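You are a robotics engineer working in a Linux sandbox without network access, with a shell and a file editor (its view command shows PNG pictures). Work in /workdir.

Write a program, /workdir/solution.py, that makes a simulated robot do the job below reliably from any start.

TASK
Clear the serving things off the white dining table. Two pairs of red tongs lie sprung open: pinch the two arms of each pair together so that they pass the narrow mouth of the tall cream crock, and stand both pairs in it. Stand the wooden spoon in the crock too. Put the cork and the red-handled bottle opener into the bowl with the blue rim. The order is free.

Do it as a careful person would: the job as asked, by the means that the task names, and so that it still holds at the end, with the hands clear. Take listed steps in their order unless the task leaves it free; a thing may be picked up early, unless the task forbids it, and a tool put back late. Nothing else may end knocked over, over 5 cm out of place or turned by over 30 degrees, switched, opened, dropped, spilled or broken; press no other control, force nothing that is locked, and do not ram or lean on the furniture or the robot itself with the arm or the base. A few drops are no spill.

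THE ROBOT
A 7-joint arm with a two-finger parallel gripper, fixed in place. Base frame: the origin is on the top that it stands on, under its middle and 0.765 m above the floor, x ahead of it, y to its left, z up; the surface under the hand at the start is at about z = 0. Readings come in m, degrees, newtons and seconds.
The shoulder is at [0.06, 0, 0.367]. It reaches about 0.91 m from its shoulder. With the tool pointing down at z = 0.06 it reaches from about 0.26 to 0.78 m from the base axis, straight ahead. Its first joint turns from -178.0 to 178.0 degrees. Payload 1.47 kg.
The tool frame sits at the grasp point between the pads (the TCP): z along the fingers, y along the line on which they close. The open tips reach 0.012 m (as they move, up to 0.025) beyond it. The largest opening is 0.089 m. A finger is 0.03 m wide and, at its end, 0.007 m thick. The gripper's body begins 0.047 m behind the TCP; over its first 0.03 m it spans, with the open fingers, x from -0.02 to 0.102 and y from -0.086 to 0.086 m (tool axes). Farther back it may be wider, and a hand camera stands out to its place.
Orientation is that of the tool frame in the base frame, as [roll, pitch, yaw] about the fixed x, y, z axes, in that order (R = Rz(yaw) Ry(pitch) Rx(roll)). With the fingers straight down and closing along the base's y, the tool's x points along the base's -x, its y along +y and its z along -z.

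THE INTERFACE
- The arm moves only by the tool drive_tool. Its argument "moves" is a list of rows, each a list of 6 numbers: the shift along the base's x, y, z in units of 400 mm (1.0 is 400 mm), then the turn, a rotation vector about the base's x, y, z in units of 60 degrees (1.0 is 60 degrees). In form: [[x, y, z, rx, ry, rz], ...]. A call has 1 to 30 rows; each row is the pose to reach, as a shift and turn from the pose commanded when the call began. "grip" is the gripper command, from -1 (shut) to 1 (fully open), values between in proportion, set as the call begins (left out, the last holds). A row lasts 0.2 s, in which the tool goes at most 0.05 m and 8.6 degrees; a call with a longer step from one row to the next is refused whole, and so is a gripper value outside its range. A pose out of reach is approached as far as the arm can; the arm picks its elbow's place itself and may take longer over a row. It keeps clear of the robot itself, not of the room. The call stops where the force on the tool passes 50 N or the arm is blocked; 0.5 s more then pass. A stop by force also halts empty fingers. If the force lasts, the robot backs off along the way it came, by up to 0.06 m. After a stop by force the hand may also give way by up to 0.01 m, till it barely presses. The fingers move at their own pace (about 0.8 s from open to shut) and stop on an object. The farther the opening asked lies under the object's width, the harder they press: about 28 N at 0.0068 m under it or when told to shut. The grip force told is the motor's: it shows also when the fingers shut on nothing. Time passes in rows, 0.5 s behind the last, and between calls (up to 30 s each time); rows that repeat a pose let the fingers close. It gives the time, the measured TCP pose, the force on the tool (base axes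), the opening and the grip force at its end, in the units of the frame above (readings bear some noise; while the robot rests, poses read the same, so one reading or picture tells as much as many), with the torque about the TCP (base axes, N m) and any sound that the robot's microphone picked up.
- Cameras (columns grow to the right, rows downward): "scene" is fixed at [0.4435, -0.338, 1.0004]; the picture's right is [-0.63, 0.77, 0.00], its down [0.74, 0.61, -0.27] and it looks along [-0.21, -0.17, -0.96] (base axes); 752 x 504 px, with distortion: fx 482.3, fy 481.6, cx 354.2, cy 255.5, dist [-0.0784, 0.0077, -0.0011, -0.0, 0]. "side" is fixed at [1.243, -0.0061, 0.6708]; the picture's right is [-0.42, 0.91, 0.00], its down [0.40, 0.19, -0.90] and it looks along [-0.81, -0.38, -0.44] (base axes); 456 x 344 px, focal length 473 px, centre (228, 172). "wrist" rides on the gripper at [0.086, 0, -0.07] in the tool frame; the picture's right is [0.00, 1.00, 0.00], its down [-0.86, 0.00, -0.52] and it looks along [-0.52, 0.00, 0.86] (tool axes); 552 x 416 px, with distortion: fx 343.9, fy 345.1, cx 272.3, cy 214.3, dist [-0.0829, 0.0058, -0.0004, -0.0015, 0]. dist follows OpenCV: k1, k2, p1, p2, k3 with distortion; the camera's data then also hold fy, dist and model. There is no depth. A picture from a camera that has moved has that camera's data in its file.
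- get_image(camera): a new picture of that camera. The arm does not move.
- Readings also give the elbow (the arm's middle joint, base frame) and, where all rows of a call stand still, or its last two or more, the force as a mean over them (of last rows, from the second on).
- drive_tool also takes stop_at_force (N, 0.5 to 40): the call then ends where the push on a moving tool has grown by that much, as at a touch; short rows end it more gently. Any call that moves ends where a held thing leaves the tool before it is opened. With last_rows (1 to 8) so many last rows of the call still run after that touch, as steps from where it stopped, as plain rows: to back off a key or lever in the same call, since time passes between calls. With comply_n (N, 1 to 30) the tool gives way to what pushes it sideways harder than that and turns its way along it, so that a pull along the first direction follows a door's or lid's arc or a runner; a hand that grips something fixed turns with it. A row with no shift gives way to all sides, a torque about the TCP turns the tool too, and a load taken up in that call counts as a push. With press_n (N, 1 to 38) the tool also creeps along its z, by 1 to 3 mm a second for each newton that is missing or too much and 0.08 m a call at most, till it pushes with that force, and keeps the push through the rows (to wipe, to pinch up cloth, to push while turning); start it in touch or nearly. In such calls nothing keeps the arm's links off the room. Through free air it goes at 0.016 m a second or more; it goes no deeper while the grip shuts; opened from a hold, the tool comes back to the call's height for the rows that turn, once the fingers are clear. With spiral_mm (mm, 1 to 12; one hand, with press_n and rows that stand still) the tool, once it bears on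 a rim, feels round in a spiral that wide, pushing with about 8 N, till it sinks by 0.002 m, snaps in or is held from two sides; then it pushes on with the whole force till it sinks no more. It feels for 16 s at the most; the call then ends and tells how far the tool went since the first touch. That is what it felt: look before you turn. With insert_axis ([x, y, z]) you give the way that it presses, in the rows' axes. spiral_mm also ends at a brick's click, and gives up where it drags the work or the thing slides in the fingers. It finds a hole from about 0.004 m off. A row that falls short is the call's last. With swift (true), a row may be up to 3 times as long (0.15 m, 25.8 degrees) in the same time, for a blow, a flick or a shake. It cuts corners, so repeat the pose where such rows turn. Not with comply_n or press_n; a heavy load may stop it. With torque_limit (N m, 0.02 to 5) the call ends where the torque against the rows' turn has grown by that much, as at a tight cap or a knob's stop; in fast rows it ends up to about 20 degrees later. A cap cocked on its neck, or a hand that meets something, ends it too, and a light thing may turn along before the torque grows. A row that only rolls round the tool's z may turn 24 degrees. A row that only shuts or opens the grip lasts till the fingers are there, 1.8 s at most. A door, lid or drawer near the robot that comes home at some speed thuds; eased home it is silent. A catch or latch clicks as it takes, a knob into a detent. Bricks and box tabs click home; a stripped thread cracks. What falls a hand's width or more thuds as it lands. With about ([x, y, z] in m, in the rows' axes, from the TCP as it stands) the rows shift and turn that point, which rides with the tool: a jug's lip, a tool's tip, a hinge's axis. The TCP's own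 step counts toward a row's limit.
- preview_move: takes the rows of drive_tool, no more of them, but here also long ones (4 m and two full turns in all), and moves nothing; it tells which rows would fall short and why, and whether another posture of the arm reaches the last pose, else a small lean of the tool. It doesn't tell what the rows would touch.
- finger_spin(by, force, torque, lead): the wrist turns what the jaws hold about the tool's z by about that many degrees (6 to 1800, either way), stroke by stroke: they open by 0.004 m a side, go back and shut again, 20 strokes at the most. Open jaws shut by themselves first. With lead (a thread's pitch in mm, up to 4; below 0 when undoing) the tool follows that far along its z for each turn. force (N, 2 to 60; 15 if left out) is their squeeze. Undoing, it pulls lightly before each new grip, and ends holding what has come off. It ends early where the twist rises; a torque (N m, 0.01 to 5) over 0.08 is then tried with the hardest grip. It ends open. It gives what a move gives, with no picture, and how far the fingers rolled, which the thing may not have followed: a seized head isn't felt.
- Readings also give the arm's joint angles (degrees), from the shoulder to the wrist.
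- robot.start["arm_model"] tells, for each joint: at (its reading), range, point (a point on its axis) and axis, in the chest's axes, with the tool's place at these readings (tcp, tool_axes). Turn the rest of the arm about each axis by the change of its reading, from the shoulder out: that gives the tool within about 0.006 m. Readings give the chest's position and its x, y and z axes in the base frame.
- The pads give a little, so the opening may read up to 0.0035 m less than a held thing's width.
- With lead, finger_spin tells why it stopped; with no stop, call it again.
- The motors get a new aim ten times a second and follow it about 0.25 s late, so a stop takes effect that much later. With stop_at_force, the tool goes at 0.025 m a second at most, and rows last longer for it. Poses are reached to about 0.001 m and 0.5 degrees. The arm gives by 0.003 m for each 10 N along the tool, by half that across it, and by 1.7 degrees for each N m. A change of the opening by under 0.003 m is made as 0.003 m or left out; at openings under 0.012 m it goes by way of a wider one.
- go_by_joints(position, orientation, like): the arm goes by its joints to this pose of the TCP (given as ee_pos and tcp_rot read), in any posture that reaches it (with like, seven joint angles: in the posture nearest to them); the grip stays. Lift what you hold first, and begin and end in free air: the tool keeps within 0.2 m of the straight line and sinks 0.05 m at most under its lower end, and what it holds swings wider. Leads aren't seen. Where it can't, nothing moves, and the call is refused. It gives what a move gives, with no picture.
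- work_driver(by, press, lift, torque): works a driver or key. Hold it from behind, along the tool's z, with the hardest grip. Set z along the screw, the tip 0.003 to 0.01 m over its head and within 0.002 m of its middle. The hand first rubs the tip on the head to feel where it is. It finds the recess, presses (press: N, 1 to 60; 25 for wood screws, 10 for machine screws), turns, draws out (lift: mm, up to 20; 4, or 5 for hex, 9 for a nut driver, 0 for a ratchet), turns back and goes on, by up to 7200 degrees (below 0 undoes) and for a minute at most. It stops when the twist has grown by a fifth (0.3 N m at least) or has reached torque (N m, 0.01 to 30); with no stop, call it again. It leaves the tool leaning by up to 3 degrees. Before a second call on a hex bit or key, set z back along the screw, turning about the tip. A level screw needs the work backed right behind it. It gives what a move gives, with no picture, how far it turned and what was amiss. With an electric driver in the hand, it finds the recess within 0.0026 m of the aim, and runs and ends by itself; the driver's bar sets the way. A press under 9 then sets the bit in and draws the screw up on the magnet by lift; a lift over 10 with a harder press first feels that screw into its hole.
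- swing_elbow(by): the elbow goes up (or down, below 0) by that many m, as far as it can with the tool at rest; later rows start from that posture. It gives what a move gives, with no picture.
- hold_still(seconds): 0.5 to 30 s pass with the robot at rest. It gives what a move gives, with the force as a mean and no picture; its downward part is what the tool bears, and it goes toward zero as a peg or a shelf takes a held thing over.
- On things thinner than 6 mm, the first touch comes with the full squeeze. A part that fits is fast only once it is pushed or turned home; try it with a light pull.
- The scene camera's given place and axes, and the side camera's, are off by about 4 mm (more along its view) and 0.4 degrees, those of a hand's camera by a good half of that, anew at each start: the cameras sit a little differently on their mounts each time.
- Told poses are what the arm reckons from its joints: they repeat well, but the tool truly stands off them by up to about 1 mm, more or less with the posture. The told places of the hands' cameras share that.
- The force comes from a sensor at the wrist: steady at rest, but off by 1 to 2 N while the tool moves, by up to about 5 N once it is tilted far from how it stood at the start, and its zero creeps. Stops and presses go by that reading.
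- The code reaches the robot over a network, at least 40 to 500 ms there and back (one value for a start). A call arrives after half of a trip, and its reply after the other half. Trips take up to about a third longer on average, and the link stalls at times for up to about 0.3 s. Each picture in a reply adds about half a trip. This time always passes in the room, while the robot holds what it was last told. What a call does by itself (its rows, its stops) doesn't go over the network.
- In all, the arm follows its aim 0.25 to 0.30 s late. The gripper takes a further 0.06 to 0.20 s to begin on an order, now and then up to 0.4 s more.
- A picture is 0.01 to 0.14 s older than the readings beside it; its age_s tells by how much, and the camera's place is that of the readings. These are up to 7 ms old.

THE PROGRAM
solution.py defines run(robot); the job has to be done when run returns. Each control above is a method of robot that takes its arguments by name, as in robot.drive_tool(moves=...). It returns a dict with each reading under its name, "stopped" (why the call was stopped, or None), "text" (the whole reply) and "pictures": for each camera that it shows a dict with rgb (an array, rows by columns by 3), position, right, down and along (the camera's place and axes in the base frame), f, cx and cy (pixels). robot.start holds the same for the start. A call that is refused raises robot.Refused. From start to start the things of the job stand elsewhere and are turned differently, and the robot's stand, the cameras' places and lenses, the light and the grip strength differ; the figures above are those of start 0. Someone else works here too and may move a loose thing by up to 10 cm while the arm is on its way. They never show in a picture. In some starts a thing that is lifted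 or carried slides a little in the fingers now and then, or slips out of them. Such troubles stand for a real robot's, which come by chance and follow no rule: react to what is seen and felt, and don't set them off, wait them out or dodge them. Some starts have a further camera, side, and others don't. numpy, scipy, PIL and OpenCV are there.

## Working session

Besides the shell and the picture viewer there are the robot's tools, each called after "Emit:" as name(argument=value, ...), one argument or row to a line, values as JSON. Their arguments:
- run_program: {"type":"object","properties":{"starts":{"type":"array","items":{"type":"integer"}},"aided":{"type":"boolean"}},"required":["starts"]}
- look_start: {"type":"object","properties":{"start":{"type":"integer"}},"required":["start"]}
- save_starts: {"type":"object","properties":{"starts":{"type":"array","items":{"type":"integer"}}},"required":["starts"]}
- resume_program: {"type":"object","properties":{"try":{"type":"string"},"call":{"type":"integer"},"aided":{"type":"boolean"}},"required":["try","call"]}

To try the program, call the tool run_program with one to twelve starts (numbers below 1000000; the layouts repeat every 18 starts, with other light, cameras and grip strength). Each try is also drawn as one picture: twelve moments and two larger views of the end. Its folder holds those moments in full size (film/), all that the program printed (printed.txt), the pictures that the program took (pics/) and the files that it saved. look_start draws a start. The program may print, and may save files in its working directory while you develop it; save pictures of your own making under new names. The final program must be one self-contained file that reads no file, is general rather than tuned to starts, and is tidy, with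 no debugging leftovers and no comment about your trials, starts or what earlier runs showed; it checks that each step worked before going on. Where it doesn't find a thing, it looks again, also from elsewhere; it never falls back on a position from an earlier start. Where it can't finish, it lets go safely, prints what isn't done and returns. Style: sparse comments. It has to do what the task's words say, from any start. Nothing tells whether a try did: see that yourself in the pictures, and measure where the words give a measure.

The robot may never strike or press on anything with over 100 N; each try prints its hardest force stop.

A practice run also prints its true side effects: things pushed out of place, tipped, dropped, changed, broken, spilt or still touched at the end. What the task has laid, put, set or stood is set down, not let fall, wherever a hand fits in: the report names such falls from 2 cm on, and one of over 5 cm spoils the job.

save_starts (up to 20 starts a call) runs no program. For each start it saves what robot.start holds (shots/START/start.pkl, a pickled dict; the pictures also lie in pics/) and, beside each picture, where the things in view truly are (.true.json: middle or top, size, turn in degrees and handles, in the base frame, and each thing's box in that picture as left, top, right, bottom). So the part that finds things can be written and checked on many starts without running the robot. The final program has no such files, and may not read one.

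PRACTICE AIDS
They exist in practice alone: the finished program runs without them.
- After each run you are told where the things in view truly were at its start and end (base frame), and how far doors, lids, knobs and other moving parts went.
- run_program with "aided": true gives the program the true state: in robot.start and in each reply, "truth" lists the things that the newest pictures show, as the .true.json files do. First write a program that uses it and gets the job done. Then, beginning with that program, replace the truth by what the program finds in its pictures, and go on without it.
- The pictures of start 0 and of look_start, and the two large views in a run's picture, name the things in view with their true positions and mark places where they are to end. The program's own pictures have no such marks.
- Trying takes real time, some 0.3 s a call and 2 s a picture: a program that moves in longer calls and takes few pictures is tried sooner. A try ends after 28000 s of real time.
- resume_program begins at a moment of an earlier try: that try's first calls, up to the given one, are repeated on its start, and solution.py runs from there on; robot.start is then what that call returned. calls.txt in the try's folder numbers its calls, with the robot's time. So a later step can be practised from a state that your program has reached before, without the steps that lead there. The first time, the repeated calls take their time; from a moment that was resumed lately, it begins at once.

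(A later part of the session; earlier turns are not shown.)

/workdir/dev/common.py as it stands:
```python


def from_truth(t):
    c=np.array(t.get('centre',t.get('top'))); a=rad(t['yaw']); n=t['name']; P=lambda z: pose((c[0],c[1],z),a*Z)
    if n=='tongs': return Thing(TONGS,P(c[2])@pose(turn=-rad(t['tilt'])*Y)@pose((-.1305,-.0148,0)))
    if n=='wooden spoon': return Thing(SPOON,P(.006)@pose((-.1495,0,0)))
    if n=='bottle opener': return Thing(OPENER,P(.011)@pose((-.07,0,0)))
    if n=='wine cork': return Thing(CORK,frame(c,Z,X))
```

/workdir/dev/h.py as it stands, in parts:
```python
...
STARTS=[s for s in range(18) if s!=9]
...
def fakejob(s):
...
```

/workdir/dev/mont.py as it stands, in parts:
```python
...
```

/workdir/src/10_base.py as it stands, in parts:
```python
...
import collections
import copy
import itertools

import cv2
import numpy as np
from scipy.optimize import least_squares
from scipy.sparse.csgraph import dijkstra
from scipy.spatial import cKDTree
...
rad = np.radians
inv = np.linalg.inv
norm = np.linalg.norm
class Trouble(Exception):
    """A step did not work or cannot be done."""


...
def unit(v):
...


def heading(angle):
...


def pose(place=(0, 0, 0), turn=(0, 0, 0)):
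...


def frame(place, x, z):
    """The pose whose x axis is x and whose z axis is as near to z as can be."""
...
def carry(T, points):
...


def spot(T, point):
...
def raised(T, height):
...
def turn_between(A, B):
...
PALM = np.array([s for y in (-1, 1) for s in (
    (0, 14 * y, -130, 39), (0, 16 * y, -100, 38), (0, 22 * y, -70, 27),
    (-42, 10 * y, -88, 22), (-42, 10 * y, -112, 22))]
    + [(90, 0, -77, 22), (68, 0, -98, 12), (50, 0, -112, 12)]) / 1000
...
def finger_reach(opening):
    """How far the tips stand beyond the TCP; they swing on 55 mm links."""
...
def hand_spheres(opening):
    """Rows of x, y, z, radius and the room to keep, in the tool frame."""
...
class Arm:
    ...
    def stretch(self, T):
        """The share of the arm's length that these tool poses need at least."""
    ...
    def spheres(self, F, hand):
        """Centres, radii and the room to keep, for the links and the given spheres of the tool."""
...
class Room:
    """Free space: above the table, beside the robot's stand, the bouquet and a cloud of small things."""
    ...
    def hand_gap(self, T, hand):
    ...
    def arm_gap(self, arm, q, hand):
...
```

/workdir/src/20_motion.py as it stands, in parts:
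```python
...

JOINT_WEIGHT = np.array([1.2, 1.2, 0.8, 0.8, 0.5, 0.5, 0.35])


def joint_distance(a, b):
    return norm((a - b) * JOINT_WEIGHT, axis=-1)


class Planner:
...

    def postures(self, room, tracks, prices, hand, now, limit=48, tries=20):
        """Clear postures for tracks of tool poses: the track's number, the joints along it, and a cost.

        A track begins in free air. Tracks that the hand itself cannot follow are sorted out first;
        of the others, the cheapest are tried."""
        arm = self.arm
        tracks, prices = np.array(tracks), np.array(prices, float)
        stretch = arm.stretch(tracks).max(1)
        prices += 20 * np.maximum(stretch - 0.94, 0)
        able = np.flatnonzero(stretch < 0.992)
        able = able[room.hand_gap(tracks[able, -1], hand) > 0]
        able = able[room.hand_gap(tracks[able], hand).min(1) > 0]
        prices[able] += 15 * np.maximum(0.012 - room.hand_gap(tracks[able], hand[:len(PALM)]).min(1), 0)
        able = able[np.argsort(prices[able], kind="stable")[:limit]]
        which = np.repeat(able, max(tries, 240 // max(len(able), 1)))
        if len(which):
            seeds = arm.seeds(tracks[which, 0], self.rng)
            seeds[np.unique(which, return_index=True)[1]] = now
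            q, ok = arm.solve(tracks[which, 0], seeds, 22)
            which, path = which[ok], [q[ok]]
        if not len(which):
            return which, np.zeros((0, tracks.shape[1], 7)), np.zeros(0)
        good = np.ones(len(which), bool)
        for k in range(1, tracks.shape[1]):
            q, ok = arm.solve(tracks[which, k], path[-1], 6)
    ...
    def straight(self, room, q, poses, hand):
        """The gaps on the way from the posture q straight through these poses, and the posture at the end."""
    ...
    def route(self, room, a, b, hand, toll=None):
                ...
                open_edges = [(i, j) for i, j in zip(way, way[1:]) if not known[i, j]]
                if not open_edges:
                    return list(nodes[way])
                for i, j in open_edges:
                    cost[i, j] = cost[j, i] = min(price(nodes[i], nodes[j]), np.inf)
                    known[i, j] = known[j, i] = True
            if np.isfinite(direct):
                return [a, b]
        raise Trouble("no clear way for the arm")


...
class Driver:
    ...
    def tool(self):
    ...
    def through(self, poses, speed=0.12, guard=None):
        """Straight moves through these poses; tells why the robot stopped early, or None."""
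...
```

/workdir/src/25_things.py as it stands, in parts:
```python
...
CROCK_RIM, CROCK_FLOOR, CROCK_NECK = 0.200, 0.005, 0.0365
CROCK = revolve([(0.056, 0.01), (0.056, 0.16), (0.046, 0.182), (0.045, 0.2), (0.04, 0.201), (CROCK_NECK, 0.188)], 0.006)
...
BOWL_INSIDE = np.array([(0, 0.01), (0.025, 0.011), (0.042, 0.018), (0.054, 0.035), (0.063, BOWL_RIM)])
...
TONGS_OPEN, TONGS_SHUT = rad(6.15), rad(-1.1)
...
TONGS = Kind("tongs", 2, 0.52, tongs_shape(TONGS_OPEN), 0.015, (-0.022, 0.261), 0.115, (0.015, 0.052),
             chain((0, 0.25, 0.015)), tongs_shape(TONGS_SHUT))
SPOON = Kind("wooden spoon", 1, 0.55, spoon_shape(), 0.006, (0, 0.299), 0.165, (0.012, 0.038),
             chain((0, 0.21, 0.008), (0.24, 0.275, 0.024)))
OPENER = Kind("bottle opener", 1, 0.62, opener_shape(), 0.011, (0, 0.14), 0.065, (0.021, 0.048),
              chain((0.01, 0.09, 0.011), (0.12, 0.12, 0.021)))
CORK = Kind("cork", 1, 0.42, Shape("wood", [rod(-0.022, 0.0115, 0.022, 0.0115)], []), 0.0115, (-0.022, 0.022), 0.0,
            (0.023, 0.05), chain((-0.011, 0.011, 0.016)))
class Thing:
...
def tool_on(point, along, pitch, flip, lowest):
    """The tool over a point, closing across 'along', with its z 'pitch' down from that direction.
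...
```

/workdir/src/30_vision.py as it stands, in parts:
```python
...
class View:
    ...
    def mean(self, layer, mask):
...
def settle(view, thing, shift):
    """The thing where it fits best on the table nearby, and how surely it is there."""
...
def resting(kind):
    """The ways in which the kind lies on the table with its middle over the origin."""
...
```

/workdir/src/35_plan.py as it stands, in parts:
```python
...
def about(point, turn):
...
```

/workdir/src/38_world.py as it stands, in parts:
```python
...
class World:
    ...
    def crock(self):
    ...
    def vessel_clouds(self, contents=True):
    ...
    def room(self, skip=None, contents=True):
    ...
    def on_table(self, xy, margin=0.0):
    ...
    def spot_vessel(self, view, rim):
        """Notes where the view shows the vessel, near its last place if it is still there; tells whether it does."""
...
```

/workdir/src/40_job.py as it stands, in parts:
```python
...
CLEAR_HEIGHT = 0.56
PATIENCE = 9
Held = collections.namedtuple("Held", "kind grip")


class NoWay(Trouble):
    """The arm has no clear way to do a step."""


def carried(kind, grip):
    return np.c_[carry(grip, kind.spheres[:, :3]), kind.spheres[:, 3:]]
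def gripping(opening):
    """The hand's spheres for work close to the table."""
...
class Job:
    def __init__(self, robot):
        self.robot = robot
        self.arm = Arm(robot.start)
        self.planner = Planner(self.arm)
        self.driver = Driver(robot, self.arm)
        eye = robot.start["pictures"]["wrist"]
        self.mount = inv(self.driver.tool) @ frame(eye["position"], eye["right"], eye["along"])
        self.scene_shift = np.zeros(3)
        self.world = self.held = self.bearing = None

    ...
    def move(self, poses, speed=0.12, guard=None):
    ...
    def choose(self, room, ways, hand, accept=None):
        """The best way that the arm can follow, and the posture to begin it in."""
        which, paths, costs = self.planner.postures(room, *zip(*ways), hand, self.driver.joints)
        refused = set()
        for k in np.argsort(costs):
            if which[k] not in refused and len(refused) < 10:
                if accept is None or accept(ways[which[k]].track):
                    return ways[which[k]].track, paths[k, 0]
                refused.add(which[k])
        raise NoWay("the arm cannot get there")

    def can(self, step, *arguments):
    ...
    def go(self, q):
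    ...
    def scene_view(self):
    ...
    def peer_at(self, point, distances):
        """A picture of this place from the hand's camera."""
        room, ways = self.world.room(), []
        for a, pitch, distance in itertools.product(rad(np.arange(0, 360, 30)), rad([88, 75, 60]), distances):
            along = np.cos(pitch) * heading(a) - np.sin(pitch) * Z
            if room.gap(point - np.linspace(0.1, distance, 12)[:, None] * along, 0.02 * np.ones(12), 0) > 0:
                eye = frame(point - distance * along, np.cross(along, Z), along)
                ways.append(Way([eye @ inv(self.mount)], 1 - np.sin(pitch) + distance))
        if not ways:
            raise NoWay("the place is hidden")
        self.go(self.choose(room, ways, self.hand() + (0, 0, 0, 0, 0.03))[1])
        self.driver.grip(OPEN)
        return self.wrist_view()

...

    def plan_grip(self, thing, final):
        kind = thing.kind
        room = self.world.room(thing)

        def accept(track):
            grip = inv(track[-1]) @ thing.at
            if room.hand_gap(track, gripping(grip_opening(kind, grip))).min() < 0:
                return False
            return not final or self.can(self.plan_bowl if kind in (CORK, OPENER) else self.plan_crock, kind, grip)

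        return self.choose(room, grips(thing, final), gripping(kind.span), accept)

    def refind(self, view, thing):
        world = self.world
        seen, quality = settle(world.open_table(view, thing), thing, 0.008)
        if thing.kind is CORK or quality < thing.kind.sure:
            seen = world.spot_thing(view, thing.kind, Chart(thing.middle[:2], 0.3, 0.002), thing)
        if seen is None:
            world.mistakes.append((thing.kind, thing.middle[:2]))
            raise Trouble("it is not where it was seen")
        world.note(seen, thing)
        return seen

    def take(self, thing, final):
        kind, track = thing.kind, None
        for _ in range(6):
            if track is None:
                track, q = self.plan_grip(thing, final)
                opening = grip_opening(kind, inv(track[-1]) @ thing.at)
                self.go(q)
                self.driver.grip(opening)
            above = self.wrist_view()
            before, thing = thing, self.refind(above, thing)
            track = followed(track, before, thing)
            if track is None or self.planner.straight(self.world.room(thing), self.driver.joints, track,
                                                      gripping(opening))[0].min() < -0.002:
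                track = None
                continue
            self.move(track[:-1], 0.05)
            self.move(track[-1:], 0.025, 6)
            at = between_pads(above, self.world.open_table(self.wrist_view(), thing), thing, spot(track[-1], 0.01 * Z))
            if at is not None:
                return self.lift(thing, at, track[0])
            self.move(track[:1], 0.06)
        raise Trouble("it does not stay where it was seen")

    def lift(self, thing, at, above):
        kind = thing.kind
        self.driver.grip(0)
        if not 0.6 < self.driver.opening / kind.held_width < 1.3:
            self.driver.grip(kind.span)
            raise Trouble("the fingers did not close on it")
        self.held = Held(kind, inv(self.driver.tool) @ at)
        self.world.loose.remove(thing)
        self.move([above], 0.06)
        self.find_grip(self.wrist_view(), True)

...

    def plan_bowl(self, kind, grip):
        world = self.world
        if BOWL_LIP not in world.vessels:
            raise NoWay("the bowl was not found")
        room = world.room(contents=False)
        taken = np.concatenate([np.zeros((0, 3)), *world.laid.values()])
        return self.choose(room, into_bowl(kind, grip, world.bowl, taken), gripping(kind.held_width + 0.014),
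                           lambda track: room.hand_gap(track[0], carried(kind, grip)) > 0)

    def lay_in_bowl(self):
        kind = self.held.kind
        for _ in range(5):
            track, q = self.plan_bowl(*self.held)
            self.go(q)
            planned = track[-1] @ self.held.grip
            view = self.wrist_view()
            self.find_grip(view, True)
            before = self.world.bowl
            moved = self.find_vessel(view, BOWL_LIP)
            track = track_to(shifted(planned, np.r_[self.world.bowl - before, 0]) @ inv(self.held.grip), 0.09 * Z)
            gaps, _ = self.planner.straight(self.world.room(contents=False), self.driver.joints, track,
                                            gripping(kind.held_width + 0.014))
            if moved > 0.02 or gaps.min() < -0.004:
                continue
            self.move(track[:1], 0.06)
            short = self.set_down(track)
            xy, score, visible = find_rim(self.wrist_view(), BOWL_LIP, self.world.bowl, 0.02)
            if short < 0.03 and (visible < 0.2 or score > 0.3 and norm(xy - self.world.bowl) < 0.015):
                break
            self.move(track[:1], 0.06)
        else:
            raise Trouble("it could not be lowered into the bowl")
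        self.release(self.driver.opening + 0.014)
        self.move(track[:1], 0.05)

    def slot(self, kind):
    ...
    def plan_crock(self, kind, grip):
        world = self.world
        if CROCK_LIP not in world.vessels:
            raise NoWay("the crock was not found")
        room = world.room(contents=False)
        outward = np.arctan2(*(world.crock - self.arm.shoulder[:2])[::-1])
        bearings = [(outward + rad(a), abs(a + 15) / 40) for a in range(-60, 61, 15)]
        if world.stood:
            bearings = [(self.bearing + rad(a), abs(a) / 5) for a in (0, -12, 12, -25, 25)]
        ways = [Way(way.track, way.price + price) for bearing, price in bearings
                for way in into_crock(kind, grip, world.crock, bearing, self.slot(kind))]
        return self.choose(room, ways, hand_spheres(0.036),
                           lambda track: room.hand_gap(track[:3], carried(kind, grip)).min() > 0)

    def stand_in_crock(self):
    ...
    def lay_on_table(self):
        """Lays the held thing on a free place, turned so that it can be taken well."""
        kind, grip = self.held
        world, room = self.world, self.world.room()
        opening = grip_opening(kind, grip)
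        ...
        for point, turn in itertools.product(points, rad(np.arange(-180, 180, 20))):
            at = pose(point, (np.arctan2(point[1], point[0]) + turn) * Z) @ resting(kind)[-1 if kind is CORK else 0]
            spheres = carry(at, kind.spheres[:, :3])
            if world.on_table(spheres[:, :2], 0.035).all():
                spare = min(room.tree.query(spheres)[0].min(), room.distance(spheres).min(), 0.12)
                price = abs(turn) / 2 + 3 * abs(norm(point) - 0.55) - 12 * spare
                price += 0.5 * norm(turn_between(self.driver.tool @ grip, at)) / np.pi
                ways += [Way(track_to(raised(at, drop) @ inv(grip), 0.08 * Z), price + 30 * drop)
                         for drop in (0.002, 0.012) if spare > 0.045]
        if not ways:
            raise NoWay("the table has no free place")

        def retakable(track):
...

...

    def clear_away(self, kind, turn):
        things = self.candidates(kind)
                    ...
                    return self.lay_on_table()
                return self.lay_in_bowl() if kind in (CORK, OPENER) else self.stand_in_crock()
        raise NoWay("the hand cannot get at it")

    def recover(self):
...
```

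```bash
cd /workdir; cat > /tmp/g.py <<'E'
exec(open('/workdir/dev/h.py').read())
rng=np.random.default_rng(0)
for s in (2,6,0,12):
    j=fakejob(s); w=j.world; arm=j.arm; t=[t for t in w.loose if t.kind is CORK][0]; room=w.room(t); c=t.middle
    out=np.arctan2(c[1],c[0]-.06); print(s,c,w.crock,'r',norm(c[:2]-[.06,0]),'to crock',norm(c[:2]-w.crock),np.degrees(out),np.degrees(np.arctan2(w.crock[1],w.crock[0]-.06)))
    N=30000; a=out+rad(rng.uniform(-100,100,N)); p=rad(rng.uniform(10,90,N)); roll=rad(rng.uniform(-30,30,N))*(rng.random(N)<.6); fl=rng.choice([1,-1],N)
    T=np.array([about(np.r_[c[:2],.036],r*heading(a_))@frame(np.r_[c[:2],.036]+(.008-finger_reach(.022))*(np.cos(p_)*heading(a_)-np.sin(p_)*Z),f*(np.sin(p_)*heading(a_)+np.cos(p_)*Z),np.cos(p_)*heading(a_)-np.sin(p_)*Z) for a_,p_,r,f in zip(a,p,roll,fl)])
    st=arm.stretch(T); hand=np.r_[gripping(.04),[(0,0,-.17,.043,.01),(0,0,-.21,.043,.01),(0,0,-.25,.048,.01)]]; g=room.hand_gap(T,hand)
    for lim in (.97,.985,.995,1.0,1.01,1.03):
        for m in (roll==0,roll!=0):
            k=np.flatnonzero((st<lim)&m)
            if len(k): i=k[g[k].argmax()]; print('   ',lim,'gap %.1f'%(g[i]*1e3),'head %.0f pitch %.0f roll %.0f flip %d'%(np.degrees(a[i]-out),np.degrees(p[i]),np.degrees(roll[i]),fl[i]),end='')
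        print()
E
python3 /tmp/g.py; python3 dev/mont.py v/a.jpg 2 1 shots/2/pics/000_scene.png shots/6/pics/000_scene.png
```

```text
2 [ 0.462 -0.721  0.022] [ 0.402 -0.581] r 0.8254968201029002 to crock 0.15231546211727817 -60.85775681952758 -59.51721937992048
    0.97 gap -16.3 head 35 pitch 27 roll -0 flip 1    0.97 gap -15.2 head 24 pitch 31 roll 18 flip 1
    0.985 gap -7.4 head 39 pitch 29 roll -0 flip 1    0.985 gap -4.6 head 55 pitch 29 roll -30 flip 1
    0.995 gap -2.0 head 42 pitch 28 roll 0 flip 1    0.995 gap -0.2 head 57 pitch 32 roll -23 flip 1
    1.0 gap 0.4 head 44 pitch 28 roll -0 flip 1    1.0 gap 2.4 head 28 pitch 35 roll 23 flip 1
    1.01 gap 5.5 head 46 pitch 25 roll -0 flip 1    1.01 gap 7.6 head 64 pitch 37 roll -24 flip 1
    1.03 gap 13.9 head 52 pitch 32 roll 0 flip 1    1.03 gap 14.9 head 66 pitch 35 roll -21 flip 1
6 [ 0.445 -0.711  0.022] [ 0.354 -0.636] r 0.8085456078663713 to crock 0.11792370414806345 -61.5648600084465 -65.19059162454046
    0.97 gap -10.8 head -42 pitch 37 roll 0 flip -1    0.97 gap -3.4 head -21 pitch 39 roll -28 flip -1
    0.985 gap -7.4 head -46 pitch 29 roll 0 flip 1    0.985 gap 0.5 head -22 pitch 41 roll -30 flip 1
    0.995 gap -5.1 head -49 pitch 34 roll 0 flip 1    0.995 gap 2.1 head -20 pitch 51 roll -25 flip -1
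    1.0 gap -4.3 head -50 pitch 32 roll 0 flip 1    1.0 gap 4.0 head -23 pitch 46 roll -29 flip -1
    1.01 gap -1.9 head -52 pitch 25 roll -0 flip 1    1.01 gap 6.8 head -15 pitch 55 roll -29 flip 1
    1.03 gap 2.2 head -57 pitch 30 roll -0 flip 1    1.03 gap 10.0 head -17 pitch 61 roll -26 flip -1
0 [ 0.552 -0.615  0.022] [ 0.466 -0.667] r 0.7875842812042404 to crock 0.10049875621120895 -51.34019174590991 -58.67130713219583
    0.97 gap 18.8 head -49 pitch 41 roll -0 flip 1    0.97 gap 19.3 head -53 pitch 39 roll 7 flip 1
    0.985 gap 19.6 head -53 pitch 41 roll 0 flip 1    0.985 gap 20.5 head -57 pitch 41 roll 4 flip 1
    0.995 gap 20.5 head -56 pitch 41 roll -0 flip 1    0.995 gap 20.8 head -57 pitch 41 roll 1 flip 1
    1.0 gap 20.5 head -56 pitch 41 roll -0 flip 1    1.0 gap 20.8 head -57 pitch 41 roll 1 flip 1
    1.01 gap 21.0 head -59 pitch 41 roll 0 flip 1    1.01 gap 20.8 head -57 pitch 41 roll 1 flip 1
    1.03 gap 22.0 head -62 pitch 42 roll 0 flip 1    1.03 gap 22.1 head -75 pitch 61 roll 9 flip -1
12 [ 0.409 -0.564  0.022] [ 0.354 -0.636] r 0.6632473143556632 to crock 0.0906035319399857 -58.25101300697754 -65.19059162454046
    0.97 gap 24.6 head -69 pitch 58 roll -0 flip -1    0.97 gap 24.5 head -68 pitch 57 roll 1 flip -1
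    0.985 gap 24.6 head -69 pitch 58 roll -0 flip -1    0.985 gap 24.5 head -68 pitch 57 roll 1 flip -1
    0.995 gap 24.6 head -69 pitch 58 roll -0 flip -1    0.995 gap 24.5 head -68 pitch 57 roll 1 flip -1
    1.0 gap 24.6 head -69 pitch 58 roll -0 flip -1    1.0 gap 24.5 head -68 pitch 57 roll 1 flip -1
    1.01 gap 24.6 head -69 pitch 58 roll -0 flip -1    1.01 gap 24.5 head -68 pitch 57 roll 1 flip -1
    1.03 gap 24.6 head -69 pitch 58 roll -0 flip -1    1.03 gap 24.5 head -68 pitch 57 roll 1 flip -1
```

View /workdir/v/a.jpg

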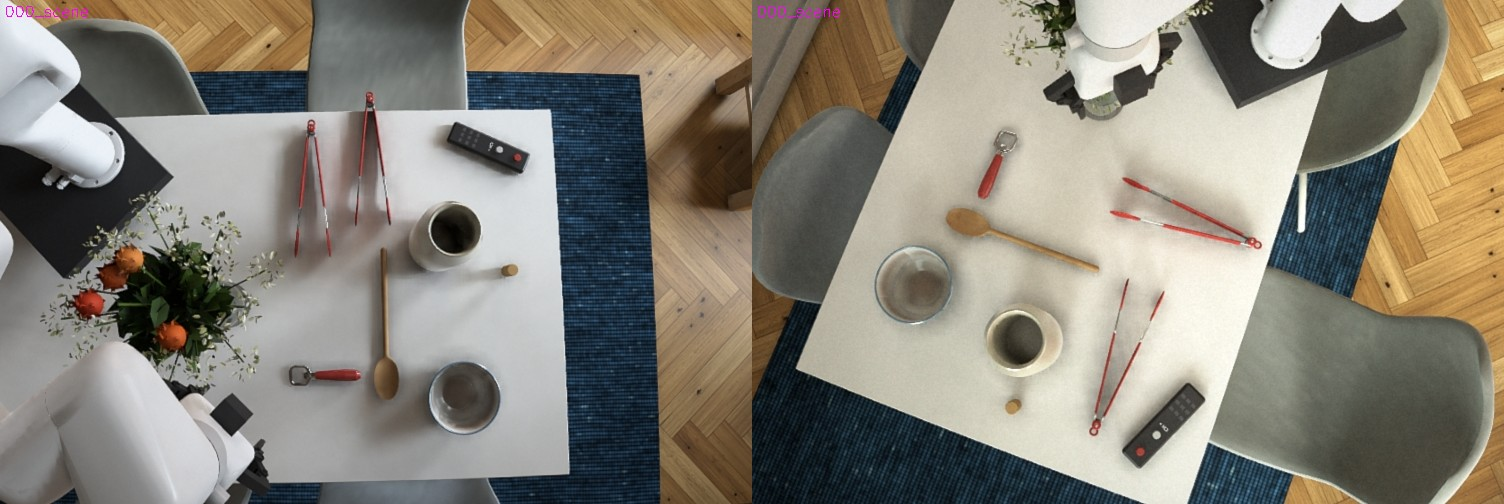

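```bash
cd /workdir; python3 - <<'E'
p='/workdir/src/20_motion.py'; s=open(p).read()
a=s.index("    def postures("); b=s.index("        if len(which):\n            seeds")
s=s[:a]+'''    def shortlist(self, room, ways, hand, count):
        """The cheapest ways that are in reach and clear for the hand, and their prices."""
        stretch = self.arm.stretch(ways.tracks).max(1)
        prices = ways.prices + 25 * np.maximum(stretch - 0.94, 0)
        order = np.argsort(prices, kind="stable")
        order = order[(stretch[order] < 0.988) & np.isfinite(prices[order])]
        able = np.zeros(0, int)
        while len(order) and len(able) < count:
            batch, order = order[:100], order[100:]
            batch = batch[room.hand_gap(ways.tracks[batch, -1], hand) > 0]
            able = np.r_[able, batch[room.hand_gap(ways.tracks[batch], hand).min(1) > 0]]
        prices[able] += 25 * np.maximum(0.012 - room.hand_gap(ways.tracks[able], hand[:len(PALM)]).min(1), 0)
        return able[np.argsort(prices[able], kind="stable")[:count]], prices

    def postures(self, room, ways, hand, now):
        """Clear postures for the best ways: each one's way, the joints along it, and a cost."""
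        arm, tracks = self.arm, ways.tracks
        able, prices = self.shortlist(room, ways, hand, 60)
        which = np.repeat(able, max(16, 240 // max(len(able), 1)))
'''+s[b:]
s=s.replace('''JOINT_WEIGHT = ''','''# Each track is a row of tool poses that begins in free air.
Ways = collections.namedtuple("Ways", "tracks prices")
JOINT_WEIGHT = ''',1)
s=s.replace('''def joint_distance(''','''def gather(pairs):
    tracks, prices = zip(*pairs) if pairs else (np.zeros((0, 1, 4, 4)), ())
    return Ways(np.array(tracks), np.array(prices, float))


def joint_distance(''',1)
s=s.replace('raise Trouble("no clear way for the arm")','raise NoWay("no clear way for the arm")')
open(p,'w').write(s)
p='/workdir/src/10_base.py'; s=open(p).read()
s=s.replace('''    """A step did not work or cannot be done."""
''','''    """A step did not work."""


class NoWay(Trouble):
    """The arm has no clear way to do a step."""
''').replace("import copy\n","import copy\nimport functools\n").replace("from scipy.optimize import least_squares\n","")
open(p,'w').write(s)
E
cat > src/35_plan.py <<'E'


# ---------------------------------------------------------------- ways to take and to set down

Slot = collections.namedtuple("Slot", "foot neck lean_foot lean_neck")
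# Offsets in the crock, ahead of the hand and to its left. Each thing enters behind the last and is leant
# forward, so that the mouth stays free for the next.
SPOON_SLOT = Slot((0.008, 0), (0.002, 0), (0.008, 0), (0.017, 0.021))
TONGS_SLOTS = (Slot((-0.026, -0.004), (-0.013, -0.003), (-0.02, -0.003), (0.018, -0.006)),
               Slot((-0.026, 0), (-0.015, 0), (-0.024, 0), (-0.006, 0)))
DODGES = ((0, 0), (0, 0), (0, -0.012), (0, 0.012), (-0.008, 0), (0.012, -0.012))
HOVER = 0.23
PUSH_OPENING = 0.04


def about(point, turn):
    return pose(point) @ pose(turn=turn) @ pose(-np.asarray(point))


def shifted(T, shift):
    return pose(shift) @ T


def track_to(T, back):
    return np.stack([shifted(T, back), shifted(T, back / 2), T], -3)


def cork_grips(thing):
    """Tool poses, with prices, for an upright cork."""
    return [(tool_on(thing.middle + up * Z, heading(rad(a)), rad(pitch), flip, 0.009 + up), abs(pitch - 70) / 100 + 8 * up)
            for a in range(0, 360, 10) for pitch in (90, 75, 60, 48, 38, 29) for flip in (1, -1) for up in (0, 0.015)]


def lying_grips(thing, final):
    """Tool poses, with prices, across a lying thing; one for the crock is taken slantwise at its back end."""
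    kind, along = thing.kind, unit(thing.at[:3, 0] * (1, 1, 0))
    pitches, rolls, flips, ideal = (35, 45, 60, 75, 90, 105, 120, 135, 145), (0,), (1, -1), (kind.balance, 90, 100)
    if kind is CORK:
        stations = (0,)
    elif kind is OPENER:
        stations, rolls, ideal = (0.025, 0.04, 0.055, 0.07), (0, -10, 10, -18, 18), (0.045, 90, 100)
    elif final:
        stations = (0.05, 0.04, 0.06) if kind is SPOON else (0.03,)
        pitches, flips, ideal = (58, 64, 69, 74), (-1,), (stations[0], 64, 12)
    else:
        stations = (0.03, 0.06, 0.09, 0.115) + (0.15, 0.19) * (kind is SPOON)
    tools = []
    for station, pitch, roll, flip in itertools.product(stations, pitches, rolls, flips):
        point = spot(thing.at, station * X)
        lowest = 0.001 + (kind.span / 2 + 0.005) * abs(np.sin(rad(roll)))
        tools.append((about(point, rad(roll) * along) @ tool_on(point, along, rad(pitch), flip, lowest),
                      6 * abs(station - ideal[0]) + abs(pitch - ideal[1]) / ideal[2] + abs(roll) / 40))
    return tools


def grips(thing, final):
    """Ways to take the thing; those that are not final only serve to lay it elsewhere."""
    tools = cork_grips(thing) if abs(thing.at[2, 0]) > 0.7 else lying_grips(thing, final)
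    return gather([(track_to(T, 0.07 * unit(Z - slant * T[:3, 2])), price + 0.05 * slant)
                   for T, price in tools for slant in (0, 3)])


def grip_of(thing, tool):
    """The thing's pose in the tool; a cork is round, so its y axis is laid along the tool's."""
    grip = inv(tool) @ thing.at
    return frame(grip[:3, 3], grip[:3, 0], np.cross(grip[:3, 0], Y)) if thing.kind is CORK else grip


def grip_opening(kind, grip):
    """Wide enough to come down around the thing where this grip takes it."""
    return kind.span + (kind is TONGS) * max(inv(grip)[0, 3] - 0.03, 0) * 2 * TONGS_OPEN


def followed(track, before, now):
    """The track moved along with its thing, or None if the thing lies much otherwise than before."""
    a, b = before.at[:3, 0], now.at[:3, 0]
    if a @ b < np.cos(rad(8)) or norm(now.middle - before.middle) > 0.025:
        return None
    return shifted(about(before.middle, np.cross(a, b)[2] * Z), (now.middle - before.middle) * (1, 1, 0)) @ track


@functools.cache
def bowl_poses(kind):
    """Poses in which the thing touches the inside of a bowl at the origin, priced by how far it would settle."""
    if kind is CORK:
        choices = itertools.product(range(-180, 180, 10), (0,), (0, 0.011, 0.022))
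    else:
        choices = itertools.product((-38, -30, -22, -14, 14, 22, 30, 38), (0, -20, 20, -35, 35), (0.006, 0.015, 0.024))
    poses, prices = [], []
    for slope, roll, out in choices:
        T = pose(turn=rad(slope) * Y) @ pose(turn=rad(roll) * X) @ pose(-(kind.back + kind.tip) / 2 * X)
        T = shifted(T, -np.copysign(out, slope) * X)
        cloud = carry(T, kind.cloud)
        radius = norm(cloud[:, :2], axis=1)
        T = raised(T, (np.where(radius < 0.069, np.interp(radius, *BOWL_INSIDE.T), 0) - cloud[:, 2]).max())
        for a, drop in itertools.product(rad(np.arange(0, 360, 15)), (0.002, 0.008)):
            poses.append(pose(drop * Z, a * Z) @ T)
            prices.append(50 * (spot(T, kind.balance * X)[2] + drop) + abs(roll) / 100)
    return np.array(poses), np.array(prices) - min(prices)


def into_bowl(kind, grip, bowl, taken):
    """Ways to lay the held thing in the bowl, clear of the points that are taken."""
    poses, prices = bowl_poses(kind)
    poses = shifted(poses, np.r_[bowl, 0])
    tools = poses @ inv(grip)
    useful = (tools[:, 2, 2] < -0.45) & (prices < 1.4)
    near = cKDTree(np.r_[taken, [(9, 9, 9)]]).query(carry(poses[useful], kind.spheres[:, :3]))[0].min(1)
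    return Ways(track_to(tools[useful], 0.09 * Z), prices[useful] + 20 * np.maximum(0.02 - near, 0))


def standing(kind, crock, bearing, foot, neck):
    """The thing's pose with its tip on the crock's floor at 'foot' and its axis through 'neck' at the rim."""
    floor = pose((*crock, 0), bearing * Z)
    low, high = spot(floor, (*foot, CROCK_FLOOR)), spot(floor, (*neck, CROCK_RIM))
    return frame(low, low - high, -heading(bearing)) @ pose(-kind.tip * X)


def drawn_out(T, length):
    return T @ pose(-length * X)


def into_crock(kind, grip, crock, bearings, slot):
    """Ways into the crock and away. They begin beside it, where the hand's camera sees the rim."""
    pairs = []
    for bearing, price in bearings:
        entry = standing(kind, crock, bearing, slot.foot, slot.neck)
        down = [drawn_out(entry, length) @ inv(grip) for length in (HOVER, 0.15, 0.075, 0)]
        leant = standing(kind, crock, bearing, slot.lean_foot, slot.lean_neck) @ inv(grip)
        ahead, left = heading(bearing), heading(bearing + np.pi / 2)
        for side, back in itertools.product((0.125, -0.125), (0.11, 0.07)):
            beside = [shifted(down[0], share * side * left - (0.07 + share * (back - 0.07)) * ahead) for share in (1, 0.5, 0)]
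            pairs.append(([*beside, *down, leant, leant @ pose(-0.09 * Z)], price + 4 * (0.11 - back)))
    return gather(pairs)


def against_crock(crock, direction):
    """Ways to bring the fingers to the crock's foot, from where they can slide it along without tipping it."""
    tools = [tool_on(np.r_[crock, height] - 0.082 * direction, direction, rad(pitch), flip, 0)
             for height in (0.028, 0.04) for pitch in (35, 45, 55) for flip in (1, -1)]
    return gather([(track_to(T, 0.09 * Z - 0.03 * direction), 10 * T[2, 3]) for T in tools])
E
python3 - <<'E'
p='/workdir/src/40_job.py'; s=open(p).read()
s=s.replace('''class NoWay(Trouble):
    """The arm has no clear way to do a step."""


''','')
s=s.replace("self.planner.postures(room, *zip(*ways), hand, self.driver.joints)","self.planner.postures(room, ways, hand, self.driver.joints)").replace("ways[which[k]].track","ways.tracks[which[k]]")
s=s.replace("ways.append(Way([eye @ inv(self.mount)], 1 - np.sin(pitch) + distance))\n        if not ways:\n            raise NoWay(\"the place is hidden\")\n        self.go(self.choose(room, ways,","ways.append(([eye @ inv(self.mount)], 1 - np.sin(pitch) + distance))\n        self.go(self.choose(room, gather(ways),")
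a=s.index("    def plan_grip("); b=s.index("    def refind(")
s=s[:a]+'''    def plan_grip(self, thing, final):
        kind, world = thing.kind, self.world
        room, ways = world.room(thing), grips(thing, final)
        for_bowl = kind in (CORK, OPENER)
        if final and for_bowl:
            task, prices = self.bowl_task(kind), {}
            able, _ = self.planner.shortlist(room, ways, gripping(kind.span), len(ways.prices))
            ways = Ways(ways.tracks[able], ways.prices[able])
            for k, track in enumerate(ways.tracks):
                grip = grip_of(thing, track[-1])
                key = tuple(np.round(grip[:3] * (9, 0, 0, 150)).ravel())
                if key not in prices:
                    best, price = self.planner.shortlist(*task(grip), 1)
                    prices[key] = min(price[best], default=np.inf)
                ways.prices[k] += prices[key]

        def accept(track):
            grip = grip_of(thing, track[-1])
            if room.hand_gap(track, gripping(grip_opening(kind, grip))).min() < 0:
                return False
            return not final or self.can(self.plan_bowl if for_bowl else self.plan_crock, kind, grip)

        return self.choose(room, ways, gripping(kind.span), accept)

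'''+s[b:]
a=s.index("    def plan_bowl("); b=s.index("    def lay_in_bowl(")
s=s[:a]+'''    def bowl_task(self, kind):
        """A function that gives the room, the ways into the bowl and the hand for a grip."""
        world = self.world
        if BOWL_LIP not in world.vessels:
            raise NoWay("the bowl was not found")
        room, hand = world.room(contents=False), gripping(kind.held_width + BOWL_RELEASE)
        taken = np.concatenate([np.zeros((0, 3)), *world.laid.values()])
        return lambda grip: (room, into_bowl(kind, grip, world.bowl, taken), hand)

    def plan_bowl(self, kind, grip):
        return self.choose(*self.bowl_task(kind)(grip))

'''+s[b:]
s=s.replace("kind.held_width + 0.014","kind.held_width + BOWL_RELEASE").replace("self.driver.opening + 0.014","self.driver.opening + BOWL_RELEASE").replace("PATIENCE = 9\n","BOWL_RELEASE = 0.012\nPATIENCE = 9\n")
s=s.replace('''        ways = [Way(way.track, way.price + price) for bearing, price in bearings
                for way in into_crock(kind, grip, world.crock, bearing, self.slot(kind))]
        return self.choose(room, ways, hand_spheres(0.036),''','''        return self.choose(room, into_crock(kind, grip, world.crock, bearings, self.slot(kind)), hand_spheres(0.036),''')
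s=s.replace("opening = grip_opening(kind, inv(track[-1]) @ thing.at)","opening = grip_opening(kind, grip_of(thing, track[-1]))")
s=s.replace('''        self.held = Held(kind, inv(self.driver.tool) @ at)
''','''        self.held = Held(kind, grip_of(Thing(kind, at), self.driver.tool))
        self.rest = shifted(self.driver.tool @ self.held.grip, -Thing(kind, at).middle * (1, 1, 0))
''').replace("self.world = self.held = self.bearing = None","self.pushed = np.zeros(3)\n        self.world = self.scene = self.held = self.rest = self.bearing = None")
s=s.replace('''            at = pose(point, (np.arctan2(point[1], point[0]) + turn) * Z) @ resting(kind)[-1 if kind is CORK else 0]
''','''            at = pose(point, turn * Z) @ self.rest
''').replace("price = abs(turn) / 2 + 3 * abs(norm(point) - 0.55) - 12 * spare","price = 3 * abs(norm(point) - 0.55) - 12 * spare - at[:3, 0] @ unit(point)").replace("price += 0.5 * norm(turn_between(self.driver.tool @ grip, at)) / np.pi","price += 0.15 * abs(turn) + 0.3 * norm(point - self.driver.tool[:3, 3])")
s=s.replace('''ways += [Way(track_to(raised(at, drop) @ inv(grip), 0.08 * Z), price + 30 * drop)
                         for drop in (0.002, 0.012) if spare > 0.045]
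        if not ways:
            raise NoWay("the table has no free place")
''','''ways += [(track_to(raised(at, drop) @ inv(grip), 0.08 * Z), price + 30 * drop)
                         for drop in (0.002, 0.012) if spare > 0.045]
        ways = gather(ways)
''')
s=s.replace('''    def clear_away(''','''    def plan_push(self, thing):
        """How to slide the crock a little, out of the hand's way to the thing."""
        world = self.world
        crock, ways, options = world.crock, grips(thing, False), []
        others = Room(world.bouquet, [t.cloud for t in world.loose] + world.vessel_clouds()[1:] + [world.clutter])
        for a in rad(np.arange(0, 360, 20)):
            shift = PUSH * heading(a) - self.pushed
            world.vessels[CROCK_LIP] = crock + shift[:2]
            best, prices = self.planner.shortlist(world.room(thing), ways, gripping(thing.kind.span), 12)
            free = others.tree.query(CROCK + (*world.crock, 0))[0].min() > 0.012 and world.on_table(world.crock, 0.08)
            world.vessels[CROCK_LIP] = crock
            if len(best) and free and norm(shift) > 0.015:
                options.append((prices[best].mean() - 0.05 * len(best), tuple(shift)))
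        for _, shift in sorted(options):
            shift, hand = np.array(shift), gripping(PUSH_OPENING)
            try:
                track, q = self.choose(world.room(), against_crock(crock, unit(shift)), hand)
            except NoWay:
                continue
            if self.planner.straight(others, q, [*track, shifted(track[-1], 1.4 * shift)], hand)[0].min() > 0:
                return track, q, shift
        raise NoWay("the hand cannot get at it")

    def push_crock(self, thing):
        track, q, shift = self.plan_push(thing)
        before = self.world.crock
        self.go(q)
        self.driver.grip(PUSH_OPENING)
        if not self.world.spot_vessel(self.scene_view(), CROCK_LIP) or norm(self.world.crock - before) < 0.012:
            self.move(track[1:], 0.025, 4)
            self.driver.through([shifted(track[-1], shift + PUSH_GAP * unit(shift))], 0.015, 20)
            self.pushed += shift
            self.world.vessels[CROCK_LIP] = before + shift[:2]
            self.move([track[-1], track[0]], 0.06)

    def clear_away(''')
s=s.replace('''                return self.lay_in_bowl() if kind in (CORK, OPENER) else self.stand_in_crock()
        raise NoWay("the hand cannot get at it")
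''','''                return self.lay_in_bowl() if kind in (CORK, OPENER) else self.stand_in_crock()
        self.push_crock(things[0])
''').replace("BOWL_RELEASE = 0.012\n","BOWL_RELEASE = 0.012\nPUSH, PUSH_GAP = 0.035, 0.009\n")
open(p,'w').write(s)
E
cat > /tmp/f.py <<'E'
exec(open('/workdir/dev/h.py').read())
for s in (list(map(int,sys.argv[1:])) or STARTS):
    j=fakejob(s); w=j.world; print(s,end=' ')
    for k in (CORK,OPENER,SPOON,TONGS,TONGS):
      for _ in range(2):
        t0=time.time(); ok=False
        for final,t in itertools.product((True,False),[t for t in w.loose if t.kind is k]):
            try: tr,q=j.plan_grip(t,final)
            except NoWay: continue
            g=grip_of(t,tr[-1]); gi=inv(g); ok=True; w.loose.remove(t)
            print(f'| {k.name[:3]}{"" if final else " RESTAGE"} x{gi[0,3]*1e3:.0f} d{np.degrees(np.arcsin(-tr[-1][2,2])):.0f} r{j.arm.stretch(tr).max():.2f} g{w.room().arm_gap(j.arm,j.planner.straight(w.room(),q,tr,gripping(.05))[1],hand_spheres(.05)[:10])*1e3:.0f}',end=' ')
            if final and k in(CORK,OPENER):
                tr,q=j.plan_bowl(k,g); at=tr[-1]@g; w.laid[k]=np.array([(*w.bowl,.03)]); print(f'b{np.degrees(np.arcsin(-tr[-1][2,2])):.0f} s{np.degrees(np.arcsin(at[2,0])):.0f} z{spot(at,k.balance*X)[2]*1e3:.0f} r{j.arm.stretch(tr).max():.2f}',end=' ')
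            elif final:
                tr,q=j.plan_crock(k,g); b=np.arctan2(*(tr[3]-tr[2])[1::-1,3]); j.bearing=j.bearing if w.stood else b; w.stood.append(k); print(f'c{np.degrees(b-np.arctan2(w.crock[1],w.crock[0]-.06)):.0f}',end=' ')
            if time.time()-t0>3: print(f'{time.time()-t0:.0f}s',end=' ')
            break
        if ok: break
        try: tr,q,sh=j.plan_push(t); w.vessels[CROCK_LIP]=w.crock+sh[:2]; j.pushed+=sh; print('| PUSH',sh[:2].round(3),f'{time.time()-t0:.0f}s',end=' ')
        except NoWay: print('|',k.name,'NONE',end=' '); break
    print(flush=True)
E
python3 /tmp/f.py 0 2 6 8 1 3 15 12
```

```text
0 | cor x31 d48 r0.93 g26 b38 s80 z44 r0.93 4s | bot x55 d55 r0.94 g17 b42 s-22 z62 r0.91 13s | woo x49 d64 r0.77 g50 c-15 | ton x27 d64 r0.78 g50 c-15 | ton x23 d64 r0.54 g50 c-15 
2 | cork NONE | bot x55 d55 r0.93 g21 b42 s-22 z62 r0.93 15s | woo RESTAGE x149 d75 r0.83 g23 | ton x27 d64 r0.78 g50 c-15 | ton x23 d64 r0.58 g50 c-15 
6 | cork NONE | bot x35 d75 r0.88 g0 b53 s22 z53 r0.92 19s | woo x39 d64 r0.69 g50 c-15 | ton x23 d64 r0.51 g50 c-15 | ton RESTAGE x119 d75 r0.80 g39 
8 | cor x30 d75 r0.80 g30 b45 s60 z43 r0.92 4s | bot x55 d55 r0.94 g17 b42 s-22 z62 r0.91 13s | woo x49 d64 r0.77 g5 c-15 | ton x27 d64 r0.78 g50 c-15 | ton x23 d64 r0.68 g50 c-15 
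1 | cor x16 d60 r0.59 g38 b60 s90 z38 r0.92 4s | bot x35 d75 r0.88 g1 b61 s14 z57 r0.93 18s | woo x49 d64 r0.70 g50 c-15 | ton x27 d64 r0.71 g50 c-15 | ton x23 d64 r0.51 g50 c-15 
3 | cor x15 d75 r0.70 g39 b65 s80 z38 r0.91 5s | bot x50 d60 r0.88 g28 b46 s14 z57 r0.93 24s | woo x49 d64 r0.66 g35 c-15 | ton x27 d64 r0.71 g50 c-15 | ton x23 d64 r0.52 g50 c-15 
15 | cor x16 d60 r0.87 g31 b70 s80 z36 r0.91 4s | bot x20 d75 r0.84 g27 b61 s14 z57 r0.87 24s | woo x49 d64 r0.62 g13 c-15 | ton x27 d64 r0.64 g50 c-27 | ton RESTAGE x115 d90 r0.46 g39 
12 | cor x16 d60 r0.91 g20 b60 s30 z39 r0.93 4s | bot x35 d75 r0.88 g1 b53 s22 z53 r0.92 17s | woo x49 d64 r0.70 g50 c-15 | ton x27 d64 r0.71 g50 c-15 | ton x23 d64 r0.51 g50 c-15 
```

```bash
cd /workdir; cat > /tmp/g.py <<'E'
exec(open('/workdir/dev/h.py').read())
for s in (2,6):
    j=fakejob(s); world_=w=j.world; thing=[t for t in w.loose if t.kind is CORK][0]
    crock, ways = w.crock, grips(thing, False)
    others = Room(w.bouquet, [t.cloud for t in w.loose] + w.vessel_clouds()[1:] + [w.clutter])
    for a in rad(np.arange(0, 360, 20)):
        shift = PUSH * heading(a); w.vessels[CROCK_LIP] = crock + shift[:2]
        best, prices = j.planner.shortlist(w.room(thing), ways, gripping(thing.kind.span), 12)
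        free = others.tree.query(CROCK + (*w.crock, 0))[0].min(), w.on_table(w.crock, 0.08)
        wh,pa,co=j.planner.postures(w.room(thing), ways, gripping(thing.kind.span),j.driver.joints)
        w.vessels[CROCK_LIP] = crock
        W=against_crock(crock,unit(shift)); 
        print(s,round(np.degrees(a)),len(best),prices[best][:1],len(wh),co.min() if len(co) else '',np.round(free,3),(w.room().hand_gap(W.tracks,gripping(.04)).min(1)*1e3).round(0),j.arm.stretch(W.tracks).max(1).min().round(2))
    print(j.arm.stretch(ways.tracks).max(1).min())
E
python3 /tmp/g.py
```

```text
2 0 0 [] 0  [0.061 1.   ] [ 11. -23.  -3.  -1. -23.  12.  14. -11.  -2.  11. -22.  14.] 0.82
2 20 8 [1.4851] 0  [0.05 1.  ] [ 11. -23.  -3.  -6. -24.  12.  14. -11.  -3.   4. -23.  13.] 0.93
2 40 12 [1.3248] 0  [0.038 1.   ] [  2. -23.  -3.  -4. -24.   9.   4. -11.  -3.   1. -23.   8.] 1.06
2 60 12 [1.2621] 0  [0.026 1.   ] [ -3. -23.  -3. -12. -24.   4.  -1. -11.  -3.  -4. -23.   1.] 1.18
2 80 12 [1.2655] 0  [0.016 1.   ] [ 11. -23.  -3.  -1. -24.  12.  14. -11.  -3.  11. -23.  13.] 1.27
2 100 12 [1.3419] 0  [0.011 1.   ] [ -2. -23.  -3.  -1. -24.  12.  10. -11.  -3.  11. -23.  13.] 1.32
2 120 6 [1.4883] 0  [0.012 1.   ] [ -3. -23.  -3.  -1. -24.  12.   5. -11.  -3.  11. -23.  13.] 1.34
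2 140 2 [1.7282] 0  [0.01 1.  ] [  6. -23.  -3.  -1. -23.  12.  14. -11.  -3.  11. -23.  13.] 1.33
2 160 0 [] 0  [0.013 1.   ] [ 11. -23.  -3.  -1. -24.  12.  14. -11.  -3.  11. -23.  13.] 1.27
2 180 0 [] 0  [0.02 1.  ] [  2. -23.  -3. -25. -24.  -3.  13. -21.  -3. -13. -23.   8.] 1.18
2 200 0 [] 0  [0.03 1.  ] [  1. -23.  -3. -25. -24.  -3.  12. -20.  -3. -13. -23.   9.] 1.07
2 220 0 [] 0  [0.042 1.   ] [  6. -23.  -3. -15. -23.  -0.  14. -12.  -3.  -9. -23.  11.] 0.94
2 240 0 [] 0  [0.054 1.   ] [ 11. -23.  -3.  -1. -24.  12.  14. -11.  -3.  11. -23.  13.] 0.82
2 260 0 [] 0  [0.058 1.   ] [ -1. -23.  -3. -14. -24.   1.   9. -15.  -3.  -7. -23.  12.] 0.71
2 280 0 [] 0  [0.052 1.   ] [ -2. -23.  -3. -10. -24.   2.   9. -12.  -3.  -5. -23.  13.] 0.64
2 300 0 [] 0  [0.051 1.   ] [ -4. -23.  -3. -11. -24.   2.   8. -11.  -3.  -5. -23.   8.] 0.63
2 320 0 [] 0  [0.055 1.   ] [  4. -23.  -3. -20. -24.  -2.  13. -20.  -3. -12. -23.   8.] 0.64
2 340 0 [] 0  [0.064 1.   ] [ 11. -23.  -3.  -1. -24.  12.  14. -11.  -3.  11. -23.  13.] 0.7
0.9533747697425983
6 0 0 [] 0  [0.027 1.   ] [ 11. -23.  -3. -13. -23.   9.  14. -21.  -2.  -1. -22.  14.] 0.89
6 20 0 [] 0  [0.038 1.   ] [-27. -23. -23. -16. -24. -16. -25. -18. -12. -13. -23. -19.] 1.01
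6 40 0 [] 0  [0.048 1.   ] [-20. -23.  -6. -12. -24.   8. -10. -22.  -3.   0. -23.  13.] 1.14
6 60 0 [] 0  [0.048 1.   ] [-26. -23. -22. -15. -24. -15. -24. -17. -12. -12. -23. -18.] 1.25
6 80 0 [] 0  [0.051 1.   ] [ 11. -23.  -3.  -1. -24.  12.  14. -11.  -3.  11. -23.  13.] 1.33
6 100 0 [] 0  [0.059 1.   ] [ 11. -23.  -3.  -1. -24.  12.  14. -11.  -3.  11. -23.  13.] 1.37
6 120 12 [1.1402] 70 2.2334434374144987 [0.066 1.   ] [ -8. -23.  -5.  -5. -24.  -3.  -1. -11.  -3.   2. -23.   5.] 1.38
6 140 12 [0.7803] 145 1.9482918402309668 [0.065 1.   ] [  8. -23.  -3.  -1. -23.  12.  12. -11.  -3.  11. -23.  13.] 1.35
6 160 12 [0.6442] 181 1.7456119776727537 [0.068 1.   ] [ -9. -23.  -5.  -5. -24.  -4.  -1. -11.  -3.   2. -23.   6.] 1.29
6 180 12 [0.5566] 197 1.6146804534405943 [0.073 1.   ] [  4. -23.  -3.  -1. -24.  12.  13. -11.  -3.   8. -23.  13.] 1.19
6 200 12 [0.5499] 174 1.6669956949809284 [0.066 1.   ] [ -5. -23.  -3.  -6. -24.   3.   6. -11.  -3.  -2. -23.  12.] 1.07
6 220 12 [1.0724] 98 1.866220661923326 [0.062 1.   ] [  1. -23.  -3.  -1. -23.  11.  12. -11.  -3.   7. -23.  13.] 0.94
6 240 0 [] 0  [0.051 1.   ] [ -2. -23.  -3. -10. -24.   2.  10. -12.  -3.  -5. -23.  12.] 0.83
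6 260 0 [] 0  [0.039 1.   ] [  1. -23.  -3. -10. -24.   1.  11. -11.  -3.  -6. -23.  10.] 0.72
6 280 0 [] 0  [0.027 1.   ] [ -5. -23.  -3. -10. -24.   2.   6. -15.  -3.  -5. -23.  12.] 0.67
6 300 0 [] 0  [0.019 1.   ] [ 11. -23.  -3.  -1. -24.  12.  14. -11.  -3.  11. -23.  13.] 0.66
6 320 0 [] 0  [0.016 1.   ] [ 11. -23.  -3.  -1. -24.  12.  14. -11.  -3.  11. -23.  13.] 0.68
6 340 0 [] 0  [0.019 1.   ] [ 11. -23.  -3.  -1. -24.  12.  14. -11.  -3.  11. -23.  13.] 0.77
0.9293217551251542
```

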